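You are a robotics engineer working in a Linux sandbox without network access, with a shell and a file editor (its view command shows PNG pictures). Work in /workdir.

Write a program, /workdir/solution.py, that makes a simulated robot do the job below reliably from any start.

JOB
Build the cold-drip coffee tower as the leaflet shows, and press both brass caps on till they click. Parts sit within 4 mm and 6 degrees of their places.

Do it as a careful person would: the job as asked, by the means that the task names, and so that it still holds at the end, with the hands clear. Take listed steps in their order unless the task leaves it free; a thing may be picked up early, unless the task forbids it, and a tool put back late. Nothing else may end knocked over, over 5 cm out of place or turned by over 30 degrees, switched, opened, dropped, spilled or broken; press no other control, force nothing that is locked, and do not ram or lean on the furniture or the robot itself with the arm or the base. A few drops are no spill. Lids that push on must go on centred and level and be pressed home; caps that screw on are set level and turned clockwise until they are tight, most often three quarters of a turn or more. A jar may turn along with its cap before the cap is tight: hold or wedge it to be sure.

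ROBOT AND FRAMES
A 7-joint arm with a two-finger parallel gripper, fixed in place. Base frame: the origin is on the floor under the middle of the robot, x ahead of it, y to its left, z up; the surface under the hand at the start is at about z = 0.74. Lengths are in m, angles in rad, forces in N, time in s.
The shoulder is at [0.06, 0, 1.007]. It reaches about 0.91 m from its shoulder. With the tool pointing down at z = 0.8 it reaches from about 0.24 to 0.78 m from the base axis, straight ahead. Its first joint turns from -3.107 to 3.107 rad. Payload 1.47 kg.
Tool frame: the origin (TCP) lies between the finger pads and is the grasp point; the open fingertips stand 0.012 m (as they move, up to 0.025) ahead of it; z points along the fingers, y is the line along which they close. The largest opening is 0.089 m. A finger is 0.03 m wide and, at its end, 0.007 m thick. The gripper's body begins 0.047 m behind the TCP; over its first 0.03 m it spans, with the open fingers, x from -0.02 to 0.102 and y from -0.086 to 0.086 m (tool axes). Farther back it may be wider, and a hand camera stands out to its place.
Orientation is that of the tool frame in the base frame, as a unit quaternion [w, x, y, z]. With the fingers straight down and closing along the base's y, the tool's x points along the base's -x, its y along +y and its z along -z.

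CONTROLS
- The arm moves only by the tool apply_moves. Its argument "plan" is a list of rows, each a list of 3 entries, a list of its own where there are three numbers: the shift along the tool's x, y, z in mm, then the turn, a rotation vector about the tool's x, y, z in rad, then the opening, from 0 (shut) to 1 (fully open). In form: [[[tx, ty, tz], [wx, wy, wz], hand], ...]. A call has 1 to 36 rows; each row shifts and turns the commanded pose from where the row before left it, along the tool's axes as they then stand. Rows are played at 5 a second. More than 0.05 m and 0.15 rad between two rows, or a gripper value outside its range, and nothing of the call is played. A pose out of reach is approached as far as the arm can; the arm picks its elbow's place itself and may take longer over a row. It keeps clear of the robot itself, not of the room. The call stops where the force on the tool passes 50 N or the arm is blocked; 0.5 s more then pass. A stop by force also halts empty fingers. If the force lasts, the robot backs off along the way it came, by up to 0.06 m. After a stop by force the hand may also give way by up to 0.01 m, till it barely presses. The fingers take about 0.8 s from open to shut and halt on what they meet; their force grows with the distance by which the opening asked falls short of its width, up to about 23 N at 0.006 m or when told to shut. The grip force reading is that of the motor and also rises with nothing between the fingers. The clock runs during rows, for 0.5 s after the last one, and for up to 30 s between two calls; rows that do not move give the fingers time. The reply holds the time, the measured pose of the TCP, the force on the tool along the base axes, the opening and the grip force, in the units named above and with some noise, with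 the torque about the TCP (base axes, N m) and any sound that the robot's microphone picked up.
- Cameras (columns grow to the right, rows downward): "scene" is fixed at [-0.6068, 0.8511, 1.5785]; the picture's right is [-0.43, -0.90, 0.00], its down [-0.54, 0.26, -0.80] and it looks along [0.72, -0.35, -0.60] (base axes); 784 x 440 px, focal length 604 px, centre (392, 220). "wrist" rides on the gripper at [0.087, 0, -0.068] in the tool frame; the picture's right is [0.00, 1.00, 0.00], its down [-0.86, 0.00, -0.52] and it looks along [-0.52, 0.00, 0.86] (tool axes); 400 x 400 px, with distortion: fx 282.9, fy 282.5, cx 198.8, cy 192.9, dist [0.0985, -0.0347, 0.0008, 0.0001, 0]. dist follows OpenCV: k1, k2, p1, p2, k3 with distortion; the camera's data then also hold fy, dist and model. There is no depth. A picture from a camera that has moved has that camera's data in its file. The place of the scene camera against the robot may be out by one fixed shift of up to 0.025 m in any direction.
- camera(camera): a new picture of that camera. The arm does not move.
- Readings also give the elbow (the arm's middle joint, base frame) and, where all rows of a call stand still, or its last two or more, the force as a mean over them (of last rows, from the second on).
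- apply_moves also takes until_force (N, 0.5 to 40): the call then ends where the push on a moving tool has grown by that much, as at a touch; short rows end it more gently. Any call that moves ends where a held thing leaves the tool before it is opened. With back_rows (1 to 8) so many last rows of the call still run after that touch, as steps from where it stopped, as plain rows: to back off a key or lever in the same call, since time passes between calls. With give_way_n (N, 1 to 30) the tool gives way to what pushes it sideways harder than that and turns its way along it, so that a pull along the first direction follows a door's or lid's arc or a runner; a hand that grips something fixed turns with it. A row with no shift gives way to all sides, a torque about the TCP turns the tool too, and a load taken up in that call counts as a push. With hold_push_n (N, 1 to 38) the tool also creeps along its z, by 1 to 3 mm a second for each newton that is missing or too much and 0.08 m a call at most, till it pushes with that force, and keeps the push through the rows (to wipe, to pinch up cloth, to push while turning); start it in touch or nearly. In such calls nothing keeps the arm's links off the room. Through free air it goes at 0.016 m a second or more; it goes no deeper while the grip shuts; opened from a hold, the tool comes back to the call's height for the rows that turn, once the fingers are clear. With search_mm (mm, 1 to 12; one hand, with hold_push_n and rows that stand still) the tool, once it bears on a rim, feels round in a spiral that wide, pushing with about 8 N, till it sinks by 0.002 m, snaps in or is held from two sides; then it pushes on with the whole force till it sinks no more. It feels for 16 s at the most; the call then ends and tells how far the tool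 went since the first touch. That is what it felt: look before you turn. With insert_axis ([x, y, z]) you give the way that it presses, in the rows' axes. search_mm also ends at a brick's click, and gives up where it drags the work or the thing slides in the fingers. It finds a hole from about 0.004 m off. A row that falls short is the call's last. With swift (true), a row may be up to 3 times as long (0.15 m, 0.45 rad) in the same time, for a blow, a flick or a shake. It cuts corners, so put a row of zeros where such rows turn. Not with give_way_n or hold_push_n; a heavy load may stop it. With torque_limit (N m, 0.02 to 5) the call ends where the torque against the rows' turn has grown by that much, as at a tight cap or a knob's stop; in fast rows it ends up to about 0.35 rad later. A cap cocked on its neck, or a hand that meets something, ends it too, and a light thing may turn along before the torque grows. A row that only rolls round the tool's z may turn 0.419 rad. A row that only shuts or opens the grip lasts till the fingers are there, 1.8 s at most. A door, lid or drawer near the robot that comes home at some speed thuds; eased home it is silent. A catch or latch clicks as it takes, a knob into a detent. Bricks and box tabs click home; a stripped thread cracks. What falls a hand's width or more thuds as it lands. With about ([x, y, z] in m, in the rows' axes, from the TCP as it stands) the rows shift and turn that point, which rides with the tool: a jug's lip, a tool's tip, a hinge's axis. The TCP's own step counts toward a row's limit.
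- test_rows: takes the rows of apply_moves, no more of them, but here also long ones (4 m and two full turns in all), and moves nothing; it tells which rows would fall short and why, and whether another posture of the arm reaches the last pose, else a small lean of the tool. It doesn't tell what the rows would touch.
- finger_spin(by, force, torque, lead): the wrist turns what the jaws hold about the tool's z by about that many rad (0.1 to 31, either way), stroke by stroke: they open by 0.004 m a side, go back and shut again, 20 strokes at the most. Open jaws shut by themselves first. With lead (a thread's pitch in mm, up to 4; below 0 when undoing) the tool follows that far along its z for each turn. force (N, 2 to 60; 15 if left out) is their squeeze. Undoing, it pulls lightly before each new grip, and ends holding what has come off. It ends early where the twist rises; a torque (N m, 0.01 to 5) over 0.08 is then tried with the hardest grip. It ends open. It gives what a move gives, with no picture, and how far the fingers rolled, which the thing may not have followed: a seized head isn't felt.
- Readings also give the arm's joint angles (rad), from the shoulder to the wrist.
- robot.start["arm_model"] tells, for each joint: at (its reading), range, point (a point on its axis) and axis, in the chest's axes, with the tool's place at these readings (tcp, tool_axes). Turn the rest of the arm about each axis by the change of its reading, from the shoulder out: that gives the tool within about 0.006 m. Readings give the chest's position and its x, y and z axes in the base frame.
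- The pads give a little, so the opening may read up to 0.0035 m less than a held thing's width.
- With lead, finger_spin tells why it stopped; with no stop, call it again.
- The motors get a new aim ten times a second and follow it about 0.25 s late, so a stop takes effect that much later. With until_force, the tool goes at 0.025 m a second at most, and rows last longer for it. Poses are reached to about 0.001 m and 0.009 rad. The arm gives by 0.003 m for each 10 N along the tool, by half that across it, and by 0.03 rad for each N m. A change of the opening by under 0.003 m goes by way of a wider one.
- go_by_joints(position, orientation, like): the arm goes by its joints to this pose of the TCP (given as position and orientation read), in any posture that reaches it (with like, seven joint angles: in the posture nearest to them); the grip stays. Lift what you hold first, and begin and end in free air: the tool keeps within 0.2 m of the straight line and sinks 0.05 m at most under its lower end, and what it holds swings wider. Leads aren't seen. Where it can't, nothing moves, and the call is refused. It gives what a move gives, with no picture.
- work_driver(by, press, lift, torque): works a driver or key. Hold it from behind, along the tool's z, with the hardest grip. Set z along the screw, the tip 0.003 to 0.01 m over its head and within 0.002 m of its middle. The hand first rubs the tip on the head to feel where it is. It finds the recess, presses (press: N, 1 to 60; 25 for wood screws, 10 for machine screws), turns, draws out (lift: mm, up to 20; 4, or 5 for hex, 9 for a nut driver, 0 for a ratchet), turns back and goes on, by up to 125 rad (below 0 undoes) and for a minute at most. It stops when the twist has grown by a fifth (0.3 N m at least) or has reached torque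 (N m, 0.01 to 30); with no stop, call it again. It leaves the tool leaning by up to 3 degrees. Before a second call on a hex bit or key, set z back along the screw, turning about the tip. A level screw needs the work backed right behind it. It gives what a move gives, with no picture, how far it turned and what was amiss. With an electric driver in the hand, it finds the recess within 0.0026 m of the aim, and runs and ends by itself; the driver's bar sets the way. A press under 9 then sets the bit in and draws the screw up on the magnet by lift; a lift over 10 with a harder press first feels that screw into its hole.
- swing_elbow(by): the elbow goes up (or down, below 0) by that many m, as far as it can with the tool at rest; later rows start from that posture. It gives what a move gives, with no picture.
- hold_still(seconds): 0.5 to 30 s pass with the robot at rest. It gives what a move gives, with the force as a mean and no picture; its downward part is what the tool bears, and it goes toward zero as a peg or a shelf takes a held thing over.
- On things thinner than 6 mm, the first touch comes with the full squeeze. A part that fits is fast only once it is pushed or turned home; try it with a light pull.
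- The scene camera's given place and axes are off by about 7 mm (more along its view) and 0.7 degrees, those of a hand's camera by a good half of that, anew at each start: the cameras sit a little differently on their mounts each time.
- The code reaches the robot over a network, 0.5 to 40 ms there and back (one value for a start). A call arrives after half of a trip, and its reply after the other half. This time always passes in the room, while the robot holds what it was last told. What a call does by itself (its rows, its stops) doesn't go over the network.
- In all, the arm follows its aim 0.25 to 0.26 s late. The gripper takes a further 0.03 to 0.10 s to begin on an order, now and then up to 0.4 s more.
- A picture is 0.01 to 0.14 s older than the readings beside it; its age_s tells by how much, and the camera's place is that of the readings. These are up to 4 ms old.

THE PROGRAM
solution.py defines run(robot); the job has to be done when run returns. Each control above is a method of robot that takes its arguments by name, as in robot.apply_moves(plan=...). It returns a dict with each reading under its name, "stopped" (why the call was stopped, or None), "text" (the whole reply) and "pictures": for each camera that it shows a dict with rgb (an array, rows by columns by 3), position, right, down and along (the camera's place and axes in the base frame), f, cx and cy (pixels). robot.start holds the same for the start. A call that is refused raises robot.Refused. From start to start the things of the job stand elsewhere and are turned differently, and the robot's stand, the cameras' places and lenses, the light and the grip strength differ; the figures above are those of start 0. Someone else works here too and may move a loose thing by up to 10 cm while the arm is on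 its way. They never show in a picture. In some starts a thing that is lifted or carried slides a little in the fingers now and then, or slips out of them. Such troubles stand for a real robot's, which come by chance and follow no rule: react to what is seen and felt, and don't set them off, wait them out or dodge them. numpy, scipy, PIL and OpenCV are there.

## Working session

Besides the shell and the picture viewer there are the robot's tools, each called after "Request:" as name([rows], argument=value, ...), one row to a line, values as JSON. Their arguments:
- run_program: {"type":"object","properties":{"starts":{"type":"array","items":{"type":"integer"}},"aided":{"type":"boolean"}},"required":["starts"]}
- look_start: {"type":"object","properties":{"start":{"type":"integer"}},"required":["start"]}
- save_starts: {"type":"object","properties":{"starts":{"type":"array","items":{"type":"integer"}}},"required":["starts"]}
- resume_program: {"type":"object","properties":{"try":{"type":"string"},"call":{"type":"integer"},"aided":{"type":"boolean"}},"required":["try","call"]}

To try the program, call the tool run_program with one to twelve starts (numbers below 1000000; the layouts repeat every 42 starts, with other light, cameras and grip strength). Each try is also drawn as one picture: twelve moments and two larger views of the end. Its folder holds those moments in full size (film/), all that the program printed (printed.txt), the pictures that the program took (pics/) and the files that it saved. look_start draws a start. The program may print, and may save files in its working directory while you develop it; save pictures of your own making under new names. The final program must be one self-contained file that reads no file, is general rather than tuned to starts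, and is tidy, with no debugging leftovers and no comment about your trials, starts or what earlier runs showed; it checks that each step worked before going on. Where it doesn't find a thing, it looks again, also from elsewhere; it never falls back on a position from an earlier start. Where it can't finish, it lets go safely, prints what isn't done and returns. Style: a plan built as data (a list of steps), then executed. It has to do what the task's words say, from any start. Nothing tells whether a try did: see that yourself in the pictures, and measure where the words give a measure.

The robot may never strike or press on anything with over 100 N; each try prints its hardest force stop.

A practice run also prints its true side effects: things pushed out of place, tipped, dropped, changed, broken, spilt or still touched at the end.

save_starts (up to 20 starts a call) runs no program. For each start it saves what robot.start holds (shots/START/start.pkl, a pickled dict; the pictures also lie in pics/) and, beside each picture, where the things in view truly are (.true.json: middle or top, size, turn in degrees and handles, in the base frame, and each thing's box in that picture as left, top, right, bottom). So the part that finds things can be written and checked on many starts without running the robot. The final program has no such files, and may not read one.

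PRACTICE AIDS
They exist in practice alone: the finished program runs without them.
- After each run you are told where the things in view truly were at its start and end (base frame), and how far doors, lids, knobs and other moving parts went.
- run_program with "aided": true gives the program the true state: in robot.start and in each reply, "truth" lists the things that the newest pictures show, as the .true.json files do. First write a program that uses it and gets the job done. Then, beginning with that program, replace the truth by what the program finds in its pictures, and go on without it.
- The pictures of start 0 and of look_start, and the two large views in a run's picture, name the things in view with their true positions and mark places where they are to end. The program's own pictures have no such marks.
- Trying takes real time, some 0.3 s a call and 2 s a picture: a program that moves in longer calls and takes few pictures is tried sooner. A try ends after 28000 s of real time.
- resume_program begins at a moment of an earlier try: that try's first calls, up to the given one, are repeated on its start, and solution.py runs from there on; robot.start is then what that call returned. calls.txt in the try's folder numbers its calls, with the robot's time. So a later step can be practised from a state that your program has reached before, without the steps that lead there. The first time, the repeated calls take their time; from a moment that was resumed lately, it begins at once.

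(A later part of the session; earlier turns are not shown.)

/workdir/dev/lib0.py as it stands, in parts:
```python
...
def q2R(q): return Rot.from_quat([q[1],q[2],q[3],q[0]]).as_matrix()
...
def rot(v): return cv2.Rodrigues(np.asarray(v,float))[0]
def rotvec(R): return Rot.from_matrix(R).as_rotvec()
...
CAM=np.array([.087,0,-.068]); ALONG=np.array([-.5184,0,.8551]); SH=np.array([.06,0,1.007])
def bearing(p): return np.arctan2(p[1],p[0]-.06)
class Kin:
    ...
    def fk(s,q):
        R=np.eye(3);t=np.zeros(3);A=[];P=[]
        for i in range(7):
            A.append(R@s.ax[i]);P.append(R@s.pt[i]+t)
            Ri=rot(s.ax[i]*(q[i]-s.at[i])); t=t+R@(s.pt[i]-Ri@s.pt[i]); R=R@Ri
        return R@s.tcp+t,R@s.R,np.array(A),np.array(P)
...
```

```bash
cd /workdir; cat > dev/vis0.py <<'E'
from scipy.optimize import least_squares
class View:
    def __init__(s,pic,opening=.089):
        s.rgb=pic['rgb']; s.R0=Rot.from_matrix(np.c_[pic['right'],pic['down'],pic['along']]).as_matrix(); s.p0=np.array(pic['position'],float)
        s.f=np.array([pic['f'],pic.get('fy',pic['f'])]); s.c=np.array([pic['cx'],pic['cy']]); s.k=np.array(pic.get('dist',np.zeros(5)))
        s.img=cv2.GaussianBlur(s.rgb.astype(np.float32),(0,0),.6); s.set(np.zeros(6))
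        s.free=np.ones(s.rgb.shape[:2],np.uint8)
        for poly in ([[0,335],[55,245],[85,245],[108,300],[75,399],[0,399]],[[399,320],[360,243],[325,243],[305,300],[345,399],[399,399]]): cv2.fillPoly(s.free,[np.array(poly)],0)
        s.free[:3]=s.free[-3:]=0; s.free[:,:3]=s.free[:,-3:]=0
    def set(s,x): s.p=s.p0+s.R0@x[:3]; s.R=s.R0@rot(x[3:6]); s.z=1+(x[6] if len(x)>6 else 0); s.dc=x[7:9]*283 if len(x)>7 else 0
    def project(s,X):
        Y=(X-s.p)@s.R; n=Y[...,:2]/np.maximum(Y[...,2:],1e-3); x,y=n[...,0],n[...,1]; r2=np.minimum(x*x+y*y,1.5); k=s.k
        g=1+r2*(k[0]+r2*(k[1]+r2*k[4]))
        return np.stack([x*g+2*k[2]*x*y+k[3]*(r2+2*x*x),y*g+k[2]*(r2+2*y*y)+2*k[3]*x*y],-1)*s.f*s.z+s.c+s.dc
    def sample(s,img,px,mode=cv2.INTER_LINEAR):
        px=np.clip(px,-1e4,1e4).astype(np.float32)
        return cv2.remap(img,px if px.ndim==3 else px[None],None,mode)[slice(None) if px.ndim==3 else 0]
# mm. solids: (x, r, z0, z1, opaque); rims: (x, r, z); box: (hx, hy, h)
M={
'tower base':dict(box=(95,55,22),cyl=[(-65,5,22,44,1),(65,5,22,44,1)],rim=[(0,29,22)]),
'dark shelf':dict(box=(82,28,12),cyl=[],rim=[(0,20,12),(-65,5.7,12),(65,5.7,12)]),
'pale shelf':dict(box=(82,28,12),cyl=[],rim=[(0,14,12),(-65,5.7,12),(65,5.7,12)]),
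'coffee beaker':dict(cyl=[(0,28,2,78,0)],rim=[(0,28,78),(0,25.5,78),(0,25.5,4)]),
'dark post':dict(cyl=[(0,11,0,88,1),(0,5,88,118,1)],rim=[(0,11,88),(0,11,0)]),
'pale post':dict(cyl=[(0,11,0,80,1),(0,5,80,100,1)],rim=[(0,11,80),(0,11,0)]),
'grounds cup':dict(cyl=[(0,28,16,54,0),(0,19,1,14,0)],rim=[(0,28,54),(0,25.5,54),(0,28,14),(0,25.5,18),(0,18,0)]),
'mesh filter':dict(cyl=[(0,23.5,0,2.5,1),(0,6,18,29,1),(0,3,3,18,1)],rim=[(0,23.5,2),(0,6,18)]),
'drip ring':dict(cyl=[(0,28,6,16,1),(0,24,0,6,1)],rim=[(0,28,16),(0,18,16),(0,28,6),(0,23,0)]),
'brass dripper':dict(cyl=[(0,21,20,36,1),(0,13,8,20,1)],rim=[(0,21,36),(0,17,36),(0,21,20),(0,10,0)]),
'water flask':dict(cyl=[(0,29,12,74,0),(0,16,1,10,0)],rim=[(0,29,74),(0,26.5,74),(0,29,11),(0,26.5,14),(0,15,0)]),
'flask lid':dict(cyl=[(0,29,6,12,1),(0,9,14,27,1),(0,25,0,6,1)],rim=[(0,29,12),(0,29,6),(0,9,27),(0,9,14),(0,24,0)]),
'brass cap':dict(cyl=[(0,11,0,11,1)],rim=[(0,11,0),(0,11,11),(0,6.5,17)]),
}
def blocked(m,P,eye,glass=False):
    d=eye-P; out=np.zeros(len(P),bool); e=.3
    d=np.where(np.abs(d)<1e-9,1e-9,d)
    def slab(i,lo,hi):
        a,b=(lo+e-P[:,i])/d[:,i],(hi-e-P[:,i])/d[:,i]; return np.minimum(a,b),np.maximum(a,b)
    for x,r,z0,z1,op in m['cyl']:
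        if not(op or glass): continue
        a,b=slab(2,z0,z1); a=np.maximum(a,0); b=np.minimum(b,1); Q=P[:,:2]-[x,0]
        t=np.clip(-(Q*d[:,:2]).sum(1)/(d[:,:2]**2).sum(1),a,b)
        out|=(a<b)&(np.linalg.norm(Q+t[:,None]*d[:,:2],axis=1)<r-e)
    if 'box' in m:
        hx,hy,h=m['box']; S=np.array([slab(0,-hx,hx),slab(1,-hy,hy),slab(2,0,h)])
        out|=np.maximum(S[:,0].max(0),0)<np.minimum(S[:,1].min(0),1)
    return out
def outline(m,eye,gap=2.5):
    P=[];T=[];G=[];N=[]
    def seg(a,b,g,n):
        a,b=np.array(a,float),np.array(b,float); L=np.linalg.norm(b-a); k=max(1,int(L/gap)); t=(np.arange(k)+.5)/k
        P.append(a+t[:,None]*(b-a)); T.append(np.tile((b-a)/L,(k,1))); G.extend([g]*k); N.append(np.tile(n,(k,1)))
    for i,(x,r,z) in enumerate(m['rim']):
        k=max(16,int(6.28*r/gap)); a=np.arange(k)*2*np.pi/k; c,s=np.cos(a),np.sin(a)
        P.append(np.c_[x+r*c,r*s,0*a+z]); T.append(np.c_[-s,c,0*a]); G.extend([f'rim{i}']*k); N.append(np.c_[c,s,0*a])
    for i,(x,r,z0,z1,op) in enumerate(m['cyl']):
        D=np.hypot(eye[0]-x,eye[1])
        if D>1.3*r and z1-z0>4:
            for sg in (-1,1):
                a=np.arctan2(eye[1],eye[0]-x)+sg*np.arccos(r/D); q=[x+r*np.cos(a),r*np.sin(a)]; seg(q+[z0+1],q+[z1-1],f'cyl{i}',[np.cos(a),np.sin(a),0])
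    if 'box' in m:
        hx,hy,h=m['box']; C=[[hx,hy],[-hx,hy],[-hx,-hy],[hx,-hy]]
        for i,n in enumerate(([0,1,0],[-1,0,0],[0,-1,0],[1,0,0])): seg(C[i]+[h],C[(i+1)%4]+[h],'top',n)
    P,T,G,N=np.vstack(P),np.vstack(T),np.array(G),np.vstack(N); ok=~blocked(m,P,eye)
    return P[ok]/1000,T[ok],G[ok],N[ok]
def match(v,things,i,reach):
    name,p,R=things[i]
    P,T,G,N=outline(M[name],(v.p-p)@R*1000); X=P@R.T+p; px=v.project(X)
    ok=(v.sample(v.free,px,cv2.INTER_NEAREST)>0)&((X-v.p)@v.R[:,2]>.05)
    for j,(n2,p2,R2) in enumerate(things):
        if j!=i and ok.any(): ok&=~blocked(M[n2],(X-p2)@R2*1000,(v.p-p2)@R2*1000,True)
    if ok.sum()<5: return None
    P,T,G,N,X,px=P[ok],T[ok],G[ok],N[ok],X[ok],px[ok]
    t=v.project(X+T@R.T*1e-4)-px; t/=np.linalg.norm(t,axis=1)[:,None]+1e-12; n=np.c_[-t[:,1],t[:,0]]
    s=np.arange(-reach-1,reach+1.01,.5)
    prof=sum(v.sample(v.img,px[:,None]+n[:,None]*s[None,:,None]+k*t[:,None],cv2.INTER_CUBIC) for k in (-1,0,1))/3
    g=np.linalg.norm(prof[:,2:]-prof[:,:-2],axis=2); s=s[2:-2]; a,b,c=g[:,:-2],g[:,1:-1],g[:,2:]
    sc=np.where((b>=a)&(b>c)&(b>4),np.sqrt(b)*np.exp(-.5*(s/(.6*reach))**2),0); k=sc.argmax(1); r=np.arange(len(k)); ok=sc[r,k]>0
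    off=s[k]+.25*(a[r,k]-c[r,k])/np.minimum(a[r,k]-2*b[r,k]+c[r,k],-1e-6)
    return dict(P=P[ok],n=n[ok],q=(px+n*off[:,None])[ok],G=G[ok],N=N[ok],i=i,px=px)
def true_things(T):
    return [(t['name'],np.array([*t['centre'][:2],.749 if 'post' in t['name'] else .7414 if t['foot_top_z'][0]<.745 else t['foot_top_z'][0]]),rot([0,0,np.radians(t['yaw'])])) for t in T if t['name'] in M and not t['tilt']]
def draw(v,things,k=3):
    im=cv2.resize(v.rgb[:,:,::-1],None,fx=k,fy=k,interpolation=cv2.INTER_CUBIC)
    for i in range(len(things)):
        m=match(v,things,i,2)
        if m:
            for q in m['px']: cv2.circle(im,tuple(np.round(((q+.5)*k-.5)*16).astype(int)),12,(0,255,0),-1,cv2.LINE_AA,4)
    return im[::-1,::-1]
E
cat > dev/cal.py <<'E'
import sys
exec(open('dev/lib0.py').read()); exec(open('dev/vis0.py').read())
S=[s for f in sys.argv[1:] for s in pickle.load(open(f,'rb')) if s['tag']!='leaflet']
import json
things=true_things(json.load(open('shots/38/pics/000_scene.true.json'))['things']); T0=[t[1].copy() for t in things]
V=[View(s['pictures']['wrist']) for s in S]
fix=np.r_[-1.5,-5.3,0,-8.5,-1.6,10.6,0,0,0]/1000; nv,nt=len(V),len(things); per=np.zeros((nv,6))
def solve(reach,sper,sint):
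    global fix,per
    n=9+6*nv+4*nt; H=np.zeros((n,n)); b=np.zeros(n); E=[]
    for k,v in enumerate(V):
        x=fix+np.r_[per[k],0,0,0]; v.set(x)
        for i,(name,p,R) in enumerate(things):
            v.set(x); m=match(v,things,i,reach)
            if not m or len(m['P'])<5: continue
            X=m['P']@R.T+p; f=lambda X:((v.project(X)-m['q'])*m['n']).sum(1); e=f(X)
            Jt=np.array([f(X+d*1e-5)-e for d in list(np.eye(3))+[np.cross([0,0,1],X-p)]]).T/1e-5
            Jc=[]
            for d in np.eye(9): v.set(x+d*1e-5); Jc.append((f(X)-e)/1e-5)
            Jc=np.array(Jc).T; J=np.c_[Jc,Jc[:,:6],Jt]; idx=np.r_[0:9,9+6*k:15+6*k,9+6*nv+4*i:13+6*nv+4*i]
            w=1/(1+(e/(.25*reach))**2); H[np.ix_(idx,idx)]+=J.T@(J*w[:,None]); b[idx]+=J.T@(w*e); E.append(e)
    pr=1/np.r_[[.01]*6,[sint]*3,np.tile([sper]*3+[3*sper]*3,nv),np.tile([.001,.001,.0002,.05],nt)]**2
    cur=np.r_[fix,per.ravel(),np.array([np.r_[t[1]-t0,0] for t,t0 in zip(things,T0)]).ravel()]
    d=-np.linalg.solve(H+np.diag(pr),b+pr*cur); fix=fix+d[:9]; per=per+d[9:9+6*nv].reshape(-1,6)
    for i,dd in enumerate(d[9+6*nv:].reshape(-1,4)): things[i]=(things[i][0],things[i][1]+dd[:3],rot([0,0,dd[3]])@things[i][2])
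    print(reach,sper,fix*1000,np.median(np.abs(np.concatenate(E))))
for r in (8,6,4,3,3,2,2): solve(r,1e-6,1e-6)
for r in (3,3,2,2): solve(r,.001,1e-6)
for r in (2,2,2): solve(r,.001,.01)
print(per.std(0)*1000)
for t,t0 in zip(things,T0): print(t[0],(t[1]-t0)*1000)
for k,v in enumerate(V): v.set(fix+np.r_[per[k],0,0,0])
# geometry
acc={}
for v in V:
    for i,(name,p,R) in enumerate(things):
        if np.linalg.norm(p-v.p)>.3: continue
        m=match(v,things,i,3)
        if not m or len(m['P'])<5: continue
        X=m['P']@R.T+p; f=lambda X:((v.project(X)-m['q'])*m['n']).sum(1); e=f(X)
        J=np.c_[f(X+m['N']@R.T*1e-3)-e,f(X+[0,0,1e-3])-e,f(X+R[:,0]*1e-3)-e]
        for g in set(m['G']): acc.setdefault((name,str(g)),[]).append(np.c_[J,e][m['G']==g])
for (name,g),a in sorted(acc.items()):
    a=np.vstack(a); r=least_squares(lambda x:np.r_[a[:,:3]@x+a[:,3],.3*x],np.zeros(3),loss='cauchy',f_scale=.5)
    print(name,g,M[name][g[:3]][int(g[3:])] if g!='top' else '',len(a),'dr,dz,dx',r.x.round(2),np.median(np.abs(r.fun)).round(2))
pickle.dump((fix,per,things),open('dev/cal38.pkl','wb'))
I=[draw(V[k],things)[400:850,380:830] for k in (3,5,7,13,15,17,19,21,23,25)]+[draw(V[1],things)[400:850,150:1050]]
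cv2.imwrite('v/a.png',np.vstack([np.hstack(I[k:k+4]) for k in (0,4,8)]))
E
time python3 dev/cal.py runs/006_start38/shots.pkl runs/007_start38/shots.pkl
```

```text
8 1e-06 [-2.9846 -4.2217 -1.103  -8.64    2.0585  8.9774  0.      0.     -0.    ] 1.5086071416385027
6 1e-06 [-3.9938 -3.3551 -1.7035 -7.9369  4.4494  7.9212  0.      0.     -0.    ] 0.9829504331431855
4 1e-06 [-4.5732 -2.761  -1.9921 -7.0033  5.7408  7.3741  0.     -0.     -0.    ] 0.6320155411841513
3 1e-06 [-4.8925 -2.3953 -2.1148 -6.2604  6.461   7.1282  0.     -0.     -0.    ] 0.48339969197931426
3 1e-06 [-5.0782 -2.1409 -2.2169 -5.7124  6.8888  6.9973  0.     -0.     -0.    ] 0.43738772718545327
2 1e-06 [-5.1555 -2.0562 -2.2302 -5.5074  7.0664  6.9172  0.     -0.     -0.    ] 0.38507029413182914
2 1e-06 [-5.2009 -1.9934 -2.2525 -5.3649  7.1693  6.8703  0.     -0.     -0.    ] 0.37717128543549777
3 0.001 [-5.0303 -2.2828 -2.3327 -4.2692  7.236   6.6779  0.     -0.      0.    ] 0.39460022001983575
3 0.001 [-5.0481 -2.1799 -2.53   -3.7638  7.2207  6.6242  0.     -0.      0.    ] 0.3181734084873165
2 0.001 [-5.0311 -2.1878 -2.5503 -3.8862  7.0572  6.5558  0.     -0.      0.    ] 0.27875806390524127
2 0.001 [-5.015  -2.1967 -2.557  -3.981   6.9521  6.5046  0.     -0.      0.    ] 0.26322788744812536
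2 0.001 [-5.0477 -2.126  -3.0212 -5.1373  6.6751  6.4381  2.1989 -0.4266  1.485 ] 0.2556365579295004
2 0.001 [-5.0579 -2.1095 -3.1845 -5.5527  6.5788  6.409   2.9672 -0.5797  1.9834] 0.25282835959705147
2 0.001 [-5.066  -2.1036 -3.2419 -5.6936  6.5465  6.3873  3.2569 -0.6505  2.1521] 0.24998602269334547
[0.4447 0.5333 0.5717 1.205  1.2754 0.982 ]
tower base [-0.5693  0.6479  1.3923]
coffee beaker [-0.8118  0.9918  0.1134]
dark post [-0.5293 -0.3496  0.0711]
pale post [-0.4569 -0.0926  0.0125]
dark post [-0.4962 -0.1658  0.0886]
pale post [-0.4229  0.0448  0.0014]
grounds cup [-0.9681  0.8377 -0.4137]
mesh filter [-0.9589  0.7136  0.1937]
drip ring [-0.5544  0.5893 -0.5058]
brass dripper [-0.6029 -0.6873 -0.3018]
water flask [-0.7863  0.5931 -0.3243]
flask lid [-1.2944  1.2133 -0.3474]
brass cap [-1.3332  0.6967  0.1252]
brass cap [-0.5283 -0.0076  0.1069]
brass cap cyl0 (0, 11, 0, 11, 1) 78 dr,dz,dx [-0.07  0.    0.01] 0.12
brass cap rim0 (0, 11, 0) 186 dr,dz,dx [ 0.04 -0.15 -0.02] 0.15
brass cap rim1 (0, 11, 11) 351 dr,dz,dx [ 0.    1.16 -0.04] 0.23
brass cap rim2 (0, 6.5, 17) 203 dr,dz,dx [ 0.5  -0.52 -0.01] 0.15
brass dripper cyl0 (0, 21, 20, 36, 1) 55 dr,dz,dx [-0.18  0.   -0.02] 0.22
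brass dripper rim0 (0, 21, 36) 286 dr,dz,dx [-0.41 -0.1   0.08] 0.34
brass dripper rim1 (0, 17, 36) 214 dr,dz,dx [ 0.64 -0.08  0.03] 0.35
brass dripper rim2 (0, 21, 20) 147 dr,dz,dx [-0.16  0.04 -0.05] 0.18
brass dripper rim3 (0, 10, 0) 26 dr,dz,dx [2.23 1.02 0.13] 0.19
coffee beaker cyl0 (0, 28, 2, 78, 0) 305 dr,dz,dx [ 0.08 -0.   -0.  ] 0.11
coffee beaker rim0 (0, 28, 78) 272 dr,dz,dx [ 0.02 -0.24  0.04] 0.28
coffee beaker rim1 (0, 25.5, 78) 258 dr,dz,dx [-0.04  0.01 -0.02] 0.13
coffee beaker rim2 (0, 25.5, 4) 429 dr,dz,dx [-0.29  1.24  0.01] 0.73
dark post cyl0 (0, 11, 0, 88, 1) 941 dr,dz,dx [-0.11 -0.   -0.02] 0.1
dark post cyl1 (0, 5, 88, 118, 1) 264 dr,dz,dx [-0.06  0.   -0.03] 0.19
dark post rim0 (0, 11, 88) 337 dr,dz,dx [ 0.   -0.04 -0.01] 0.2
dark post rim1 (0, 11, 0) 176 dr,dz,dx [0.01 0.34 0.06] 0.12
drip ring cyl0 (0, 28, 6, 16, 1) 43 dr,dz,dx [ 0.03 -0.    0.01] 0.12
drip ring rim0 (0, 28, 16) 479 dr,dz,dx [-0.07 -0.11  0.02] 0.2
drip ring rim1 (0, 18, 16) 266 dr,dz,dx [-0.09  0.22  0.  ] 0.11
drip ring rim2 (0, 28, 6) 258 dr,dz,dx [-0.01  0.02 -0.04] 0.12
flask lid cyl0 (0, 29, 6, 12, 1) 8 dr,dz,dx [ 0.02  0.   -0.05] 0.02
flask lid cyl1 (0, 9, 14, 27, 1) 32 dr,dz,dx [-0.12  0.    0.07] 0.1
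flask lid rim0 (0, 29, 12) 255 dr,dz,dx [0.02 0.12 0.08] 0.14
flask lid rim1 (0, 29, 6) 139 dr,dz,dx [-0.19 -0.28 -0.06] 0.35
flask lid rim2 (0, 9, 27) 87 dr,dz,dx [-0.06 -0.84  0.03] 0.24
flask lid rim3 (0, 9, 14) 49 dr,dz,dx [-0.04 -0.72  0.04] 0.16
grounds cup cyl0 (0, 28, 16, 54, 0) 213 dr,dz,dx [ 0.06 -0.   -0.01] 0.11
grounds cup cyl1 (0, 19, 1, 14, 0) 60 dr,dz,dx [ 0.97 -0.    0.09] 0.45
grounds cup rim0 (0, 28, 54) 472 dr,dz,dx [-0.02 -0.1   0.01] 0.21
grounds cup rim1 (0, 25.5, 54) 426 dr,dz,dx [-0.02  0.1   0.02] 0.25
grounds cup rim2 (0, 28, 14) 372 dr,dz,dx [-0.31  2.57  0.02] 0.6
grounds cup rim3 (0, 25.5, 18) 371 dr,dz,dx [ 1.25 -0.22 -0.06] 1.03
grounds cup rim4 (0, 18, 0) 313 dr,dz,dx [0.06 0.03 0.08] 0.28
mesh filter cyl1 (0, 6, 18, 29, 1) 54 dr,dz,dx [ 0.38  0.   -0.11] 0.31
mesh filter cyl2 (0, 3, 3, 18, 1) 44 dr,dz,dx [-0.05  0.   -0.06] 0.15
mesh filter rim0 (0, 23.5, 2) 560 dr,dz,dx [-0.23  0.13 -0.03] 0.24
mesh filter rim1 (0, 6, 18) 92 dr,dz,dx [ 0.42  0.53 -0.18] 0.32
pale post cyl0 (0, 11, 0, 80, 1) 487 dr,dz,dx [ 0.01 -0.01 -0.02] 0.11
pale post cyl1 (0, 5, 80, 100, 1) 108 dr,dz,dx [-0.01  0.01  0.03] 0.25
pale post rim0 (0, 11, 80) 192 dr,dz,dx [-0.01 -0.02 -0.03] 0.28
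pale post rim1 (0, 11, 0) 117 dr,dz,dx [ 0.03  0.28 -0.02] 0.09
tower base cyl0 (-65, 5, 22, 44, 1) 64 dr,dz,dx [-0.08 -0.   -1.06] 0.18
tower base cyl1 (65, 5, 22, 44, 1) 32 dr,dz,dx [-0.08  0.    1.04] 0.12
tower base rim0 (0, 29, 22) 281 dr,dz,dx [ 0.24 -0.06  0.01] 0.19
tower base top  1011 dr,dz,dx [-0.02  0.04  0.  ] 0.1
water flask cyl0 (0, 29, 12, 74, 0) 294 dr,dz,dx [0.11 0.03 0.04] 0.18
water flask cyl1 (0, 16, 1, 10, 0) 16 dr,dz,dx [-0.54  0.    0.19] 0.44
water flask rim0 (0, 29, 74) 452 dr,dz,dx [-0.   -0.09  0.03] 0.3
water flask rim1 (0, 26.5, 74) 392 dr,dz,dx [ 0.01  0.1  -0.07] 0.19
water flask rim2 (0, 29, 11) 451 dr,dz,dx [-0.23  2.07 -0.13] 0.57
water flask rim3 (0, 26.5, 14) 405 dr,dz,dx [-0.63  3.25 -0.06] 0.7
water flask rim4 (0, 15, 0) 245 dr,dz,dx [-0.8  -0.18  0.06] 0.85
real	0m14.124s
user	0m14.146s
sys	0m0.188s
```

View /workdir/v/a.png

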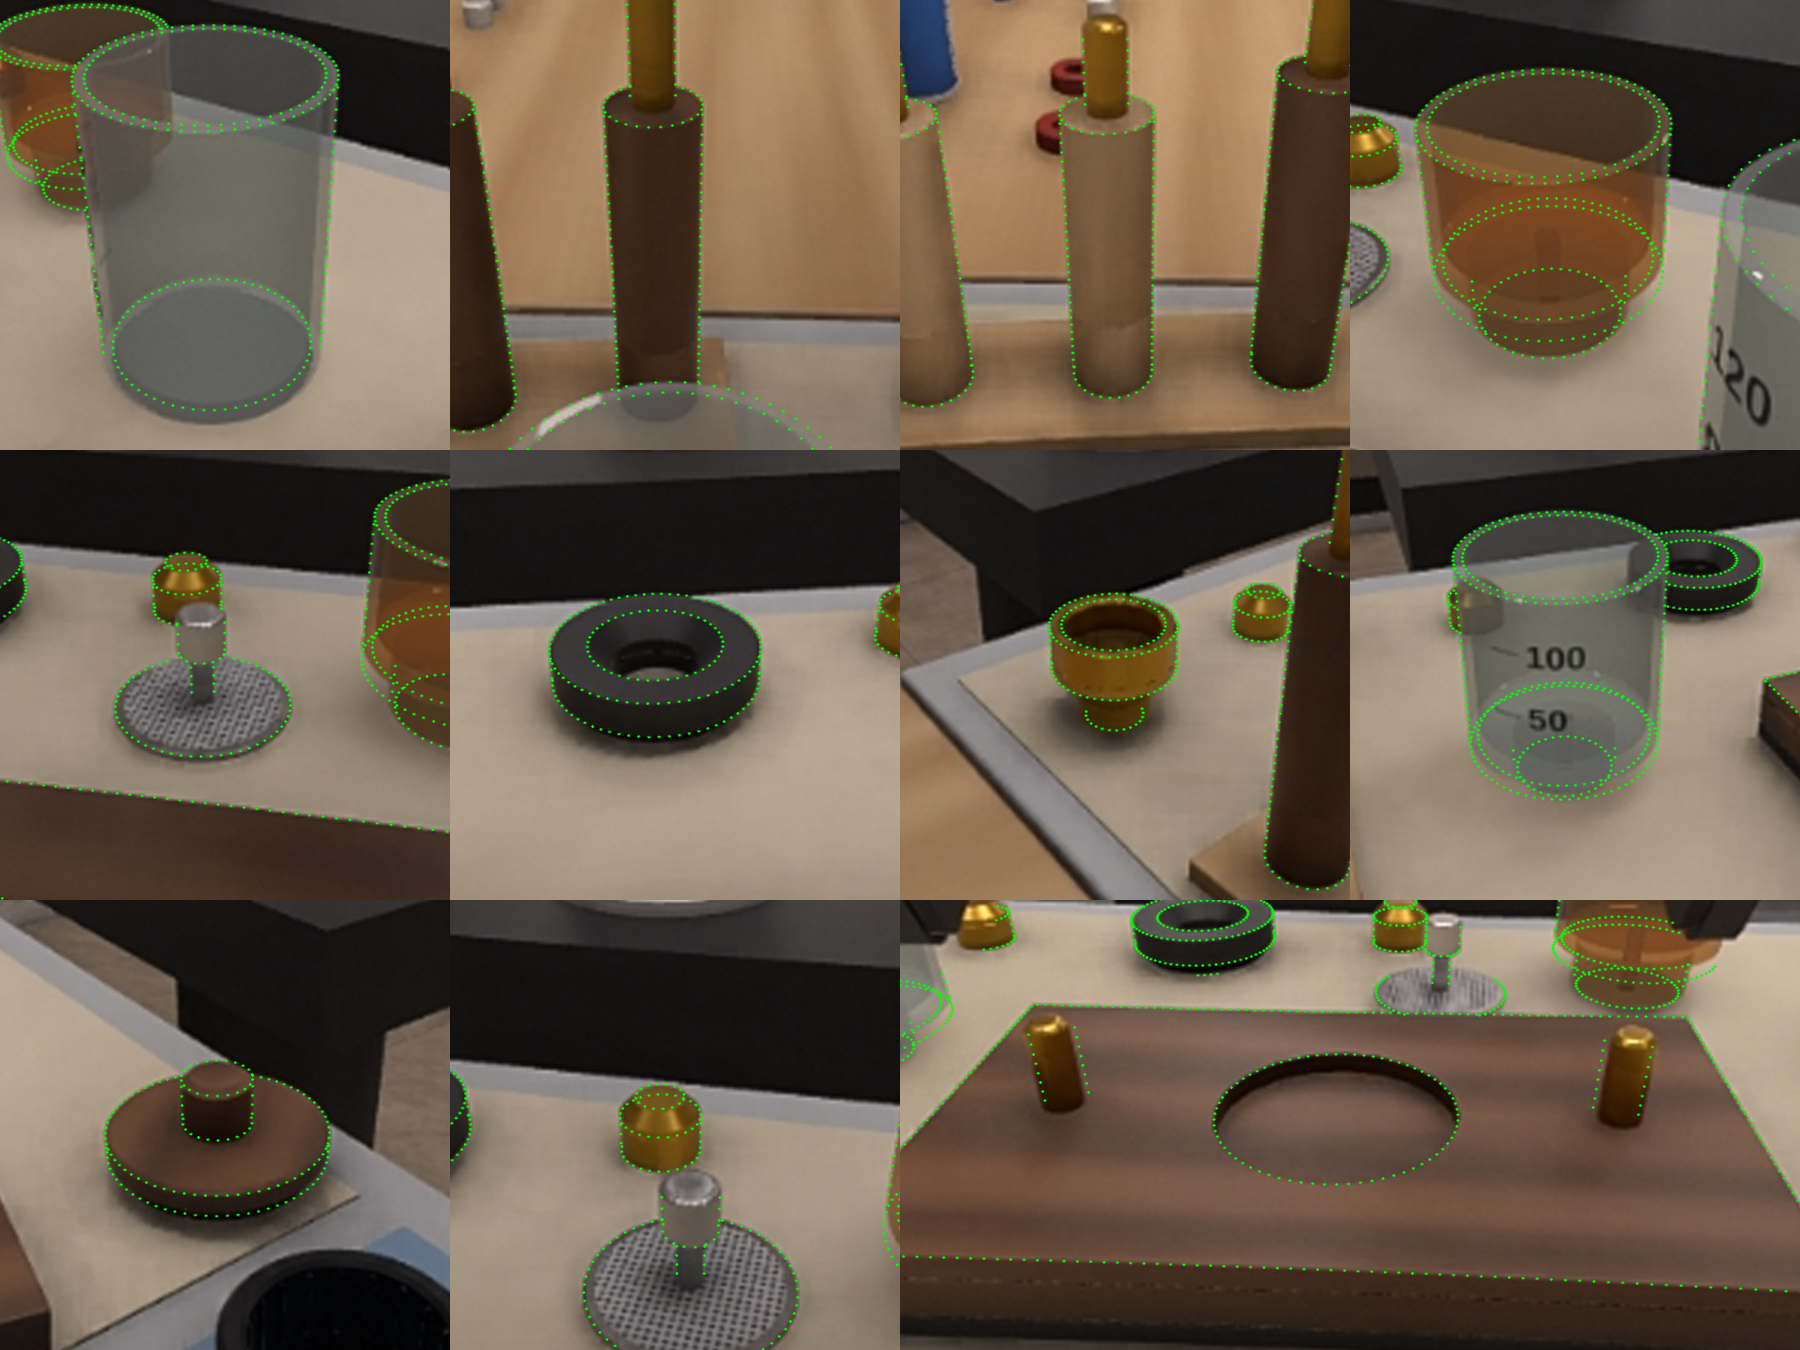

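```bash
cd /workdir; python3 - <<'E'
import re
s=open('dev/vis0.py').read()
a=s.index("M={"); b=s.index("def blocked")
s=s[:a]+'''M={
'tower base':dict(box=(95,55,24),cyl=[(-66,5,24,44,1),(66,5,24,44,1)],rim=[(0,29.25,24),(-66,5,24),(66,5,24)]),
'dark shelf':dict(box=(82,28,12),cyl=[],rim=[(0,21,12),(-66,6,12),(66,6,12)]),
'pale shelf':dict(box=(82,28,12),cyl=[],rim=[(0,14,12),(-66,6,12),(66,6,12)]),
'coffee beaker':dict(cyl=[(0,28,2,78,0)],rim=[(0,28,78),(0,25.5,78),(0,26,0)]),
'dark post':dict(cyl=[(0,11,0,88,1),(0,5,88,118,1)],rim=[(0,11,88),(0,11,0)]),
'pale post':dict(cyl=[(0,11,0,80,1),(0,5,80,100,1)],rim=[(0,11,80),(0,11,0)]),
'grounds cup':dict(cyl=[(0,28,17,54,0),(0,20,3,14,0)],rim=[(0,28,54),(0,25.5,54),(0,28,17),(0,18,0)]),
'mesh filter':dict(cyl=[(0,23.3,0,2.5,1),(0,6.5,18.5,29,1),(0,3,3,18,1)],rim=[(0,23.3,2),(0,6.5,18.5)]),
'drip ring':dict(cyl=[(0,28,6,16,1),(0,24,0,6,1)],rim=[(0,28,16),(0,18,16),(0,28,6)]),
'brass dripper':dict(cyl=[(0,20.8,20,36,1),(0,13,8,20,1)],rim=[(0,20.7,36),(0,17.5,36),(0,20.8,20)]),
'water flask':dict(cyl=[(0,29,13,74,0),(0,15.5,1,10,0)],rim=[(0,29,74),(0,26.5,74),(0,29,13),(0,14,0)]),
'flask lid':dict(cyl=[(0,29,6,12,1),(0,9,13,26,1),(0,25,0,6,1)],rim=[(0,29,12),(0,29,6),(0,9,26),(0,9,13.3)]),
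'brass cap':dict(cyl=[(0,11,0,12,1)],rim=[(0,11,0),(0,11,12),(0,7,16.7)]),
}
'''+s[b:]
open('dev/vis0.py','w').write(s)
E
cat >> dev/cal.py <<'E'
st=pickle.load(open('shots/38/start.pkl','rb')); kin=Kin(st)
for k in range(len(V)):
    s=S[k]; v=V[k]; Rt=v.R0@np.array([[0,1,0],[-.8551,0,-.5184],[-.5184,0,.8551]])
    pf,Rf,_,_=kin.fk(np.array(s['last']['joint angles']))
    print('true-cam',(v.R0@per[k,:3]*1000).round(1),(v.R0@per[k,3:]*1000).round(1),'tcp-cam',((s['last']['position']+Rt@CAM-v.p0)*1000).round(1),(rotvec(q2R(s['last']['orientation'])@Rt.T)*1000).round(1),'fk-tcp',((pf-s['last']['position'])*1000).round(1), np.round(s['last']['position'],2))
E
python3 dev/cal.py runs/007_start38/shots.pkl | grep -v dr,dz
python3 -c "
exec(open('dev/lib0.py').read())
for i in list(range(12))+[42,43,44,45,84,85]:
    s=pickle.load(open(f'shots/{i}/start.pkl','rb')); c=s['pictures']['wrist']; R0=np.c_[c['right'],c['down'],c['along']]; m=s['arm_model']; Rt=np.array(m['tool_axes']).T
    print(i,Rt.T@(c['position']-s['position']),Rt.T@c['along'],Rt.T@c['right'],np.array(m['tcp'])+[0,0,1.007]-s['position'],c['fy'],c['cx'],c['cy'],c['dist'],Kin(s).fk(np.zeros(7))[0])
"
```

```text
8 1e-06 [-3.8672 -3.1941 -1.3484 -6.0883  4.4954  7.6919  0.      0.     -0.    ] 1.4494363739719958
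6 1e-06 [-4.8291 -1.9762 -1.9033 -4.329   6.6087  6.8576  0.     -0.     -0.    ] 0.6312988549336181
4 1e-06 [-5.1198 -1.639  -1.969  -3.8747  7.1625  6.6881  0.     -0.     -0.    ] 0.3272663429279866
3 1e-06 [-5.1874 -1.571  -1.9706 -3.8144  7.2698  6.6764  0.     -0.     -0.    ] 0.24617633222977936
3 1e-06 [-5.2192 -1.575  -1.9746 -3.8691  7.3371  6.6866  0.     -0.     -0.    ] 0.23213904350413972
2 1e-06 [-5.2193 -1.6105 -1.9558 -3.9703  7.3397  6.685   0.     -0.     -0.    ] 0.21793371438530032
2 1e-06 [-5.2228 -1.6315 -1.9525 -4.0397  7.3523  6.6887  0.     -0.     -0.    ] 0.2174066230582758
3 0.001 [-5.1212 -1.8969 -2.4358 -4.2101  6.9769  6.5963  0.     -0.      0.    ] 0.22486340998920032
3 0.001 [-5.111  -1.9083 -2.5339 -4.2428  6.919   6.5964  0.     -0.      0.    ] 0.19114404916148062
2 0.001 [-5.097  -1.9521 -2.555  -4.3621  6.8673  6.5434  0.     -0.      0.    ] 0.18087592720185963
2 0.001 [-5.0957 -1.9631 -2.564  -4.3895  6.8599  6.5253  0.     -0.      0.    ] 0.17844475805002158
2 0.001 [-5.2656 -1.8646 -4.0857 -6.1212  6.6482  6.5936  5.3185 -0.7632  2.1318] 0.17898735403529212
2 0.001 [-5.3147 -1.8393 -4.6217 -6.7468  6.6093  6.6197  7.1664 -0.9575  2.8852] 0.17235790192671024
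2 0.001 [-5.3234 -1.8303 -4.8099 -6.9456  6.6059  6.6283  7.8044 -0.9842  3.1299] 0.17140842973643514
[0.6945 0.3999 0.3938 1.0827 1.0367 0.5451]
tower base [-0.2919  0.5996 -0.3412]
coffee beaker [-0.6164  0.6055 -0.0423]
dark post [-0.2492 -0.3419  0.0776]
pale post [-0.3216 -0.0813  0.0575]
dark post [-0.3019 -0.1157  0.1256]
pale post [-0.333   0.0936  0.0303]
grounds cup [-0.6845  0.6416 -0.0387]
mesh filter [-0.6452  0.5726  0.3663]
drip ring [-0.2219  0.5188 -0.3462]
brass dripper [-0.2091 -0.6139 -0.0788]
water flask [-0.5185  0.4975 -0.0824]
flask lid [-0.9715  0.6292 -0.041 ]
brass cap [-0.9429  0.6093  0.1862]
brass cap [-0.1282  0.0131  0.1325]
0 [ 0.0875  0.0001 -0.0683] [-0.5177  0.0004  0.8555] [ 0.0002  1.     -0.0004] [0.     0.     0.0001] 282.5 198.8 192.9 [ 0.0985 -0.0347  0.0008  0.0001  0.    ] [-0.0412  0.0003  1.8892]
1 [ 0.0877 -0.0001 -0.0681] [-0.5168  0.0004  0.8561] [-0.0011  1.     -0.0012] [ 0.      0.0001 -0.0001] 282.5 198.8 192.9 [ 0.0985 -0.0347  0.0008  0.0001  0.    ] [-0.0412  0.0002  1.8893]
2 [ 0.0853 -0.0004 -0.0682] [-0.5165  0.0005  0.8564] [-0.0002  1.     -0.0007] [ 0.      0.0001 -0.    ] 282.5 198.8 192.9 [ 0.0985 -0.0347  0.0008  0.0001  0.    ] [-0.041   0.0001  1.8894]
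3 [ 0.0872 -0.001  -0.0683] [-0.5177  0.0006  0.8555] [ 0.0001  1.     -0.0006] [0.     0.0001 0.0002] 282.5 198.8 192.9 [ 0.0985 -0.0347  0.0008  0.0001  0.    ] [-0.041   0.0001  1.8892]
4 [ 0.0868  0.0006 -0.0681] [-0.517   0.0009  0.856 ] [-0.0003  1.     -0.0013] [-0.0002 -0.0001  0.0001] 282.5 198.8 192.9 [ 0.0985 -0.0347  0.0008  0.0001  0.    ] [-0.0411  0.      1.8893]
5 [ 0.0855 -0.0007 -0.0682] [-0.5165  0.0004  0.8563] [-0.0001  1.     -0.0005] [-0.0001  0.0001  0.    ] 282.5 198.8 192.9 [ 0.0985 -0.0347  0.0008  0.0001  0.    ] [-0.041   0.0001  1.8893]
6 [ 0.0873  0.0003 -0.0679] [-0.5186  0.0005  0.855 ] [ 0.0009  1.     -0.0001] [ 0.      0.     -0.0001] 282.5 198.8 192.9 [ 0.0985 -0.0347  0.0008  0.0001  0.    ] [-0.0409 -0.0001  1.8894]
7 [ 0.0864  0.0011 -0.0682] [-0.5174 -0.0009  0.8557] [-0.0002  1.      0.001 ] [ 0.     -0.0001  0.    ] 282.5 198.8 192.9 [ 0.0985 -0.0347  0.0008  0.0001  0.    ] [-0.0411  0.0001  1.8893]
8 [ 0.0864 -0.0011 -0.0681] [-0.5161  0.0018  0.8565] [ 0.0019  1.     -0.001 ] [-0.0002  0.     -0.0001] 282.5 198.8 192.9 [ 0.0985 -0.0347  0.0008  0.0001  0.    ] [-0.041   0.0001  1.8894]
9 [ 0.0861  0.0003 -0.0682] [-0.5174 -0.0001  0.8557] [0.0002 1.     0.0002] [-0.0002 -0.0001  0.    ] 282.5 198.8 192.9 [ 0.0985 -0.0347  0.0008  0.0001  0.    ] [-0.041  -0.      1.8894]
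10 [ 0.0875  0.0011 -0.0684] [-0.5156 -0.001   0.8568] [-0.0001  1.      0.0011] [ 0.  0. -0.] 282.5 198.8 192.9 [ 0.0985 -0.0347  0.0008  0.0001  0.    ] [-0.0412 -0.0001  1.8891]
11 [ 0.0855  0.0001 -0.0682] [-0.5178  0.0007  0.8555] [ 0.0002  1.     -0.0006] [0.     0.0001 0.0001] 282.5 198.8 192.9 [ 0.0985 -0.0347  0.0008  0.0001  0.    ] [-0.041   0.0001  1.8893]
42 [ 0.0873  0.0009 -0.068 ] [-0.518   0.0008  0.8553] [ 0.0001  1.     -0.0009] [-0.0001  0.      0.    ] 282.5 198.8 192.9 [ 0.0985 -0.0347  0.0008  0.0001  0.    ] [-0.041  -0.      1.8894]
43 [ 0.0875  0.0007 -0.0682] [-0.5179  0.0001  0.8555] [0.0006 1.     0.0003] [-0.0001  0.0002 -0.    ] 282.5 198.8 192.9 [ 0.0985 -0.0347  0.0008  0.0001  0.    ] [-0.0409 -0.0001  1.8896]
44 [ 0.087   0.0009 -0.0681] [-0.5176 -0.0003  0.8556] [-0.001   1.     -0.0002] [ 0.0001  0.0001 -0.0001] 282.5 198.8 192.9 [ 0.0985 -0.0347  0.0008  0.0001  0.    ] [-0.041  -0.      1.8894]
45 [ 0.0866 -0.001  -0.0681] [-0.5164 -0.0002  0.8563] [-0.0006  1.     -0.0002] [-0.0002 -0.0001 -0.    ] 282.5 198.8 192.9 [ 0.0985 -0.0347  0.0008  0.0001  0.    ] [-0.0409  0.0001  1.8894]
84 [ 0.0873 -0.001  -0.0682] [-0.5168 -0.0007  0.8562] [0.0007 1.     0.0013] [ 0.0001 -0.0001 -0.0001] 282.5 198.8 192.9 [ 0.0985 -0.0347  0.0008  0.0001  0.    ] [-0.0411  0.      1.8892]
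85 [ 0.0856  0.0001 -0.0679] [-0.5162 -0.0013  0.8564] [-0.0004  1.      0.0013] [-0.0001  0.     -0.0002] 282.5 198.8 192.9 [ 0.0985 -0.0347  0.0008  0.0001  0.    ] [-0.0411 -0.0002  1.8893]Traceback (most recent call last):
  File "/workdir/dev/cal.py", line 47, in <module>
    I=[draw(V[k],things)[400:850,380:830] for k in (3,5,7,13,15,17,19,21,23,25)]+[draw(V[1],things)[400:850,150:1050]]
            ~^^^
IndexError: list index out of range
```

```bash
cd /workdir; sed -i '/^I=\[draw/d;/^cv2.imwrite/d' dev/cal.py; sed -i 's/^for r in (2,2,2): solve(r,.001,.01)//' dev/cal.py; python3 dev/cal.py runs/007_start38/shots.pkl | grep true-cam
```

```text
true-cam [ 0.4 -0.1 -0.1] [ 0.3 -0.4  0.4] tcp-cam [ 1.3 -0.7  0.3] [ 1.2  1.3 -0.6] fk-tcp [-0.3  0.5 -0.3] [0.47 0.   0.98]
true-cam [ 1.  -0.5 -0.1] [ 0.9  0.  -0.6] tcp-cam [ 1.  -0.3 -0. ] [-0.6  0.8 -1.3] fk-tcp [-0.1  0.2  0.2] [0.45 0.02 0.98]
true-cam [ 0.4 -0.7  0.2] [ 2.1 -1.8  0. ] tcp-cam [ 0.9 -0.5 -0.1] [ 0.2 -1.3 -1. ] fk-tcp [-0.2  0.2  0.3] [0.38 0.04 0.96]
true-cam [ 0.9 -0.5  0.2] [ 1.6 -0.6  0.1] tcp-cam [ 1.3 -0.4 -0.3] [-0.8 -1.2 -0.1] fk-tcp [-0.2  0.2 -0.1] [0.46 0.28 0.96]
true-cam [-0.1  0.1 -0.9] [ 0.2 -1.6 -0.1] tcp-cam [ 1.4 -0.5 -0.2] [ 0.8  1.6 -0.7] fk-tcp [-0.4  0.4  0. ] [0.44 0.2  0.98]
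true-cam [ 0.9  0.2 -0.1] [ 1.  -0.2 -0.2] tcp-cam [ 1.2 -0.5  0.1] [ 2.1 -0.  -1.1] fk-tcp [ 0.1 -0.1  0. ] [0.45 0.16 0.98]
true-cam [ 0.9 -0.2  0.2] [ 0.5 -0.7  0.6] tcp-cam [ 1.2 -0.9 -0. ] [ 2.   1.1 -1.5] fk-tcp [-0.   0.6 -0. ] [ 0.45 -0.08  0.96]
true-cam [ 0.3 -0.6  0.1] [ 0.2 -2.1 -0.8] tcp-cam [ 0.7 -0.7 -0.1] [ 0.5 -1.9 -2.1] fk-tcp [ 0.1  0.1 -0.1] [ 0.38 -0.19  0.96]
true-cam [ 0.4 -0.6  0.1] [ 1.1 -1.6 -0.1] tcp-cam [ 1.  -0.9 -0.1] [ 2.6 -0.5 -0.5] fk-tcp [-0.2  0.2 -0.1] [ 0.45 -0.17  0.98]
true-cam [ 0.9 -0.5  0.3] [ 0.3 -0.6  0.7] tcp-cam [ 1.2 -0.7 -0.2] [ 1.4  0.4 -0.2] fk-tcp [-0.4  0.3 -0.2] [ 0.53 -0.15  0.96]
true-cam [ 0.5 -0.4  0.3] [-1.7 -1.1 -0.6] tcp-cam [ 1.4 -0.6  0. ] [-2.2 -0.3 -1.8] fk-tcp [-0.8  0.2 -0.3] [ 0.43 -0.17  0.98]
```

```bash
cd /workdir; python3 - <<'E'
exec(open('dev/lib0.py').read()); exec(open('dev/vis0.py').read())
import json,os
D=[];I=[]
for i in sorted(map(int,os.listdir('shots'))):
    s=pickle.load(open(f'shots/{i}/start.pkl','rb')); c=s['pictures']['scene']
    T=json.load(open(f'shots/{i}/pics/000_scene.true.json'))['things']; P=np.array([t['centre'] for t in T]); B=np.array([bearing(p) for p in P])
    q=c['position']+c['along']*(.8-c['position'][2])/c['along'][2]
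    D.append(np.degrees([B.min()-bearing(q),B[0]-bearing(q),B.max()-bearing(q),bearing(s['position'])-bearing(q),B.min(),B.max()]))
    if i in (2,7,8,13,14,15,16,22,30,32,40,11):
        v=View(c); a=np.radians(45); u,w=np.meshgrid(np.arange(-.45,.45,.002),np.arange(.4,-.35,-.002))
        X=np.stack([P[0,0]+w*np.cos(a)+u*np.sin(a),P[0,1]+w*np.sin(a)-u*np.cos(a),0*u+.745],-1)
        im=v.sample(v.rgb,v.project(X),cv2.INTER_CUBIC)[:,:,::-1].copy(); cv2.putText(im,str(i),(5,25),0,.8,(0,0,255),2); I.append(im)
D=np.array(D); print(D.min(0),D.max(0))
cv2.imwrite('v/a.png',np.vstack([np.hstack(I[k:k+4]) for k in (0,4,8)]))
E
```

```text
[-44.6424 -13.3756  18.7897 -53.5276 -75.9245  -6.9077] [-11.6915  12.9589  49.3145  48.499   46.5222  98.6525]
```

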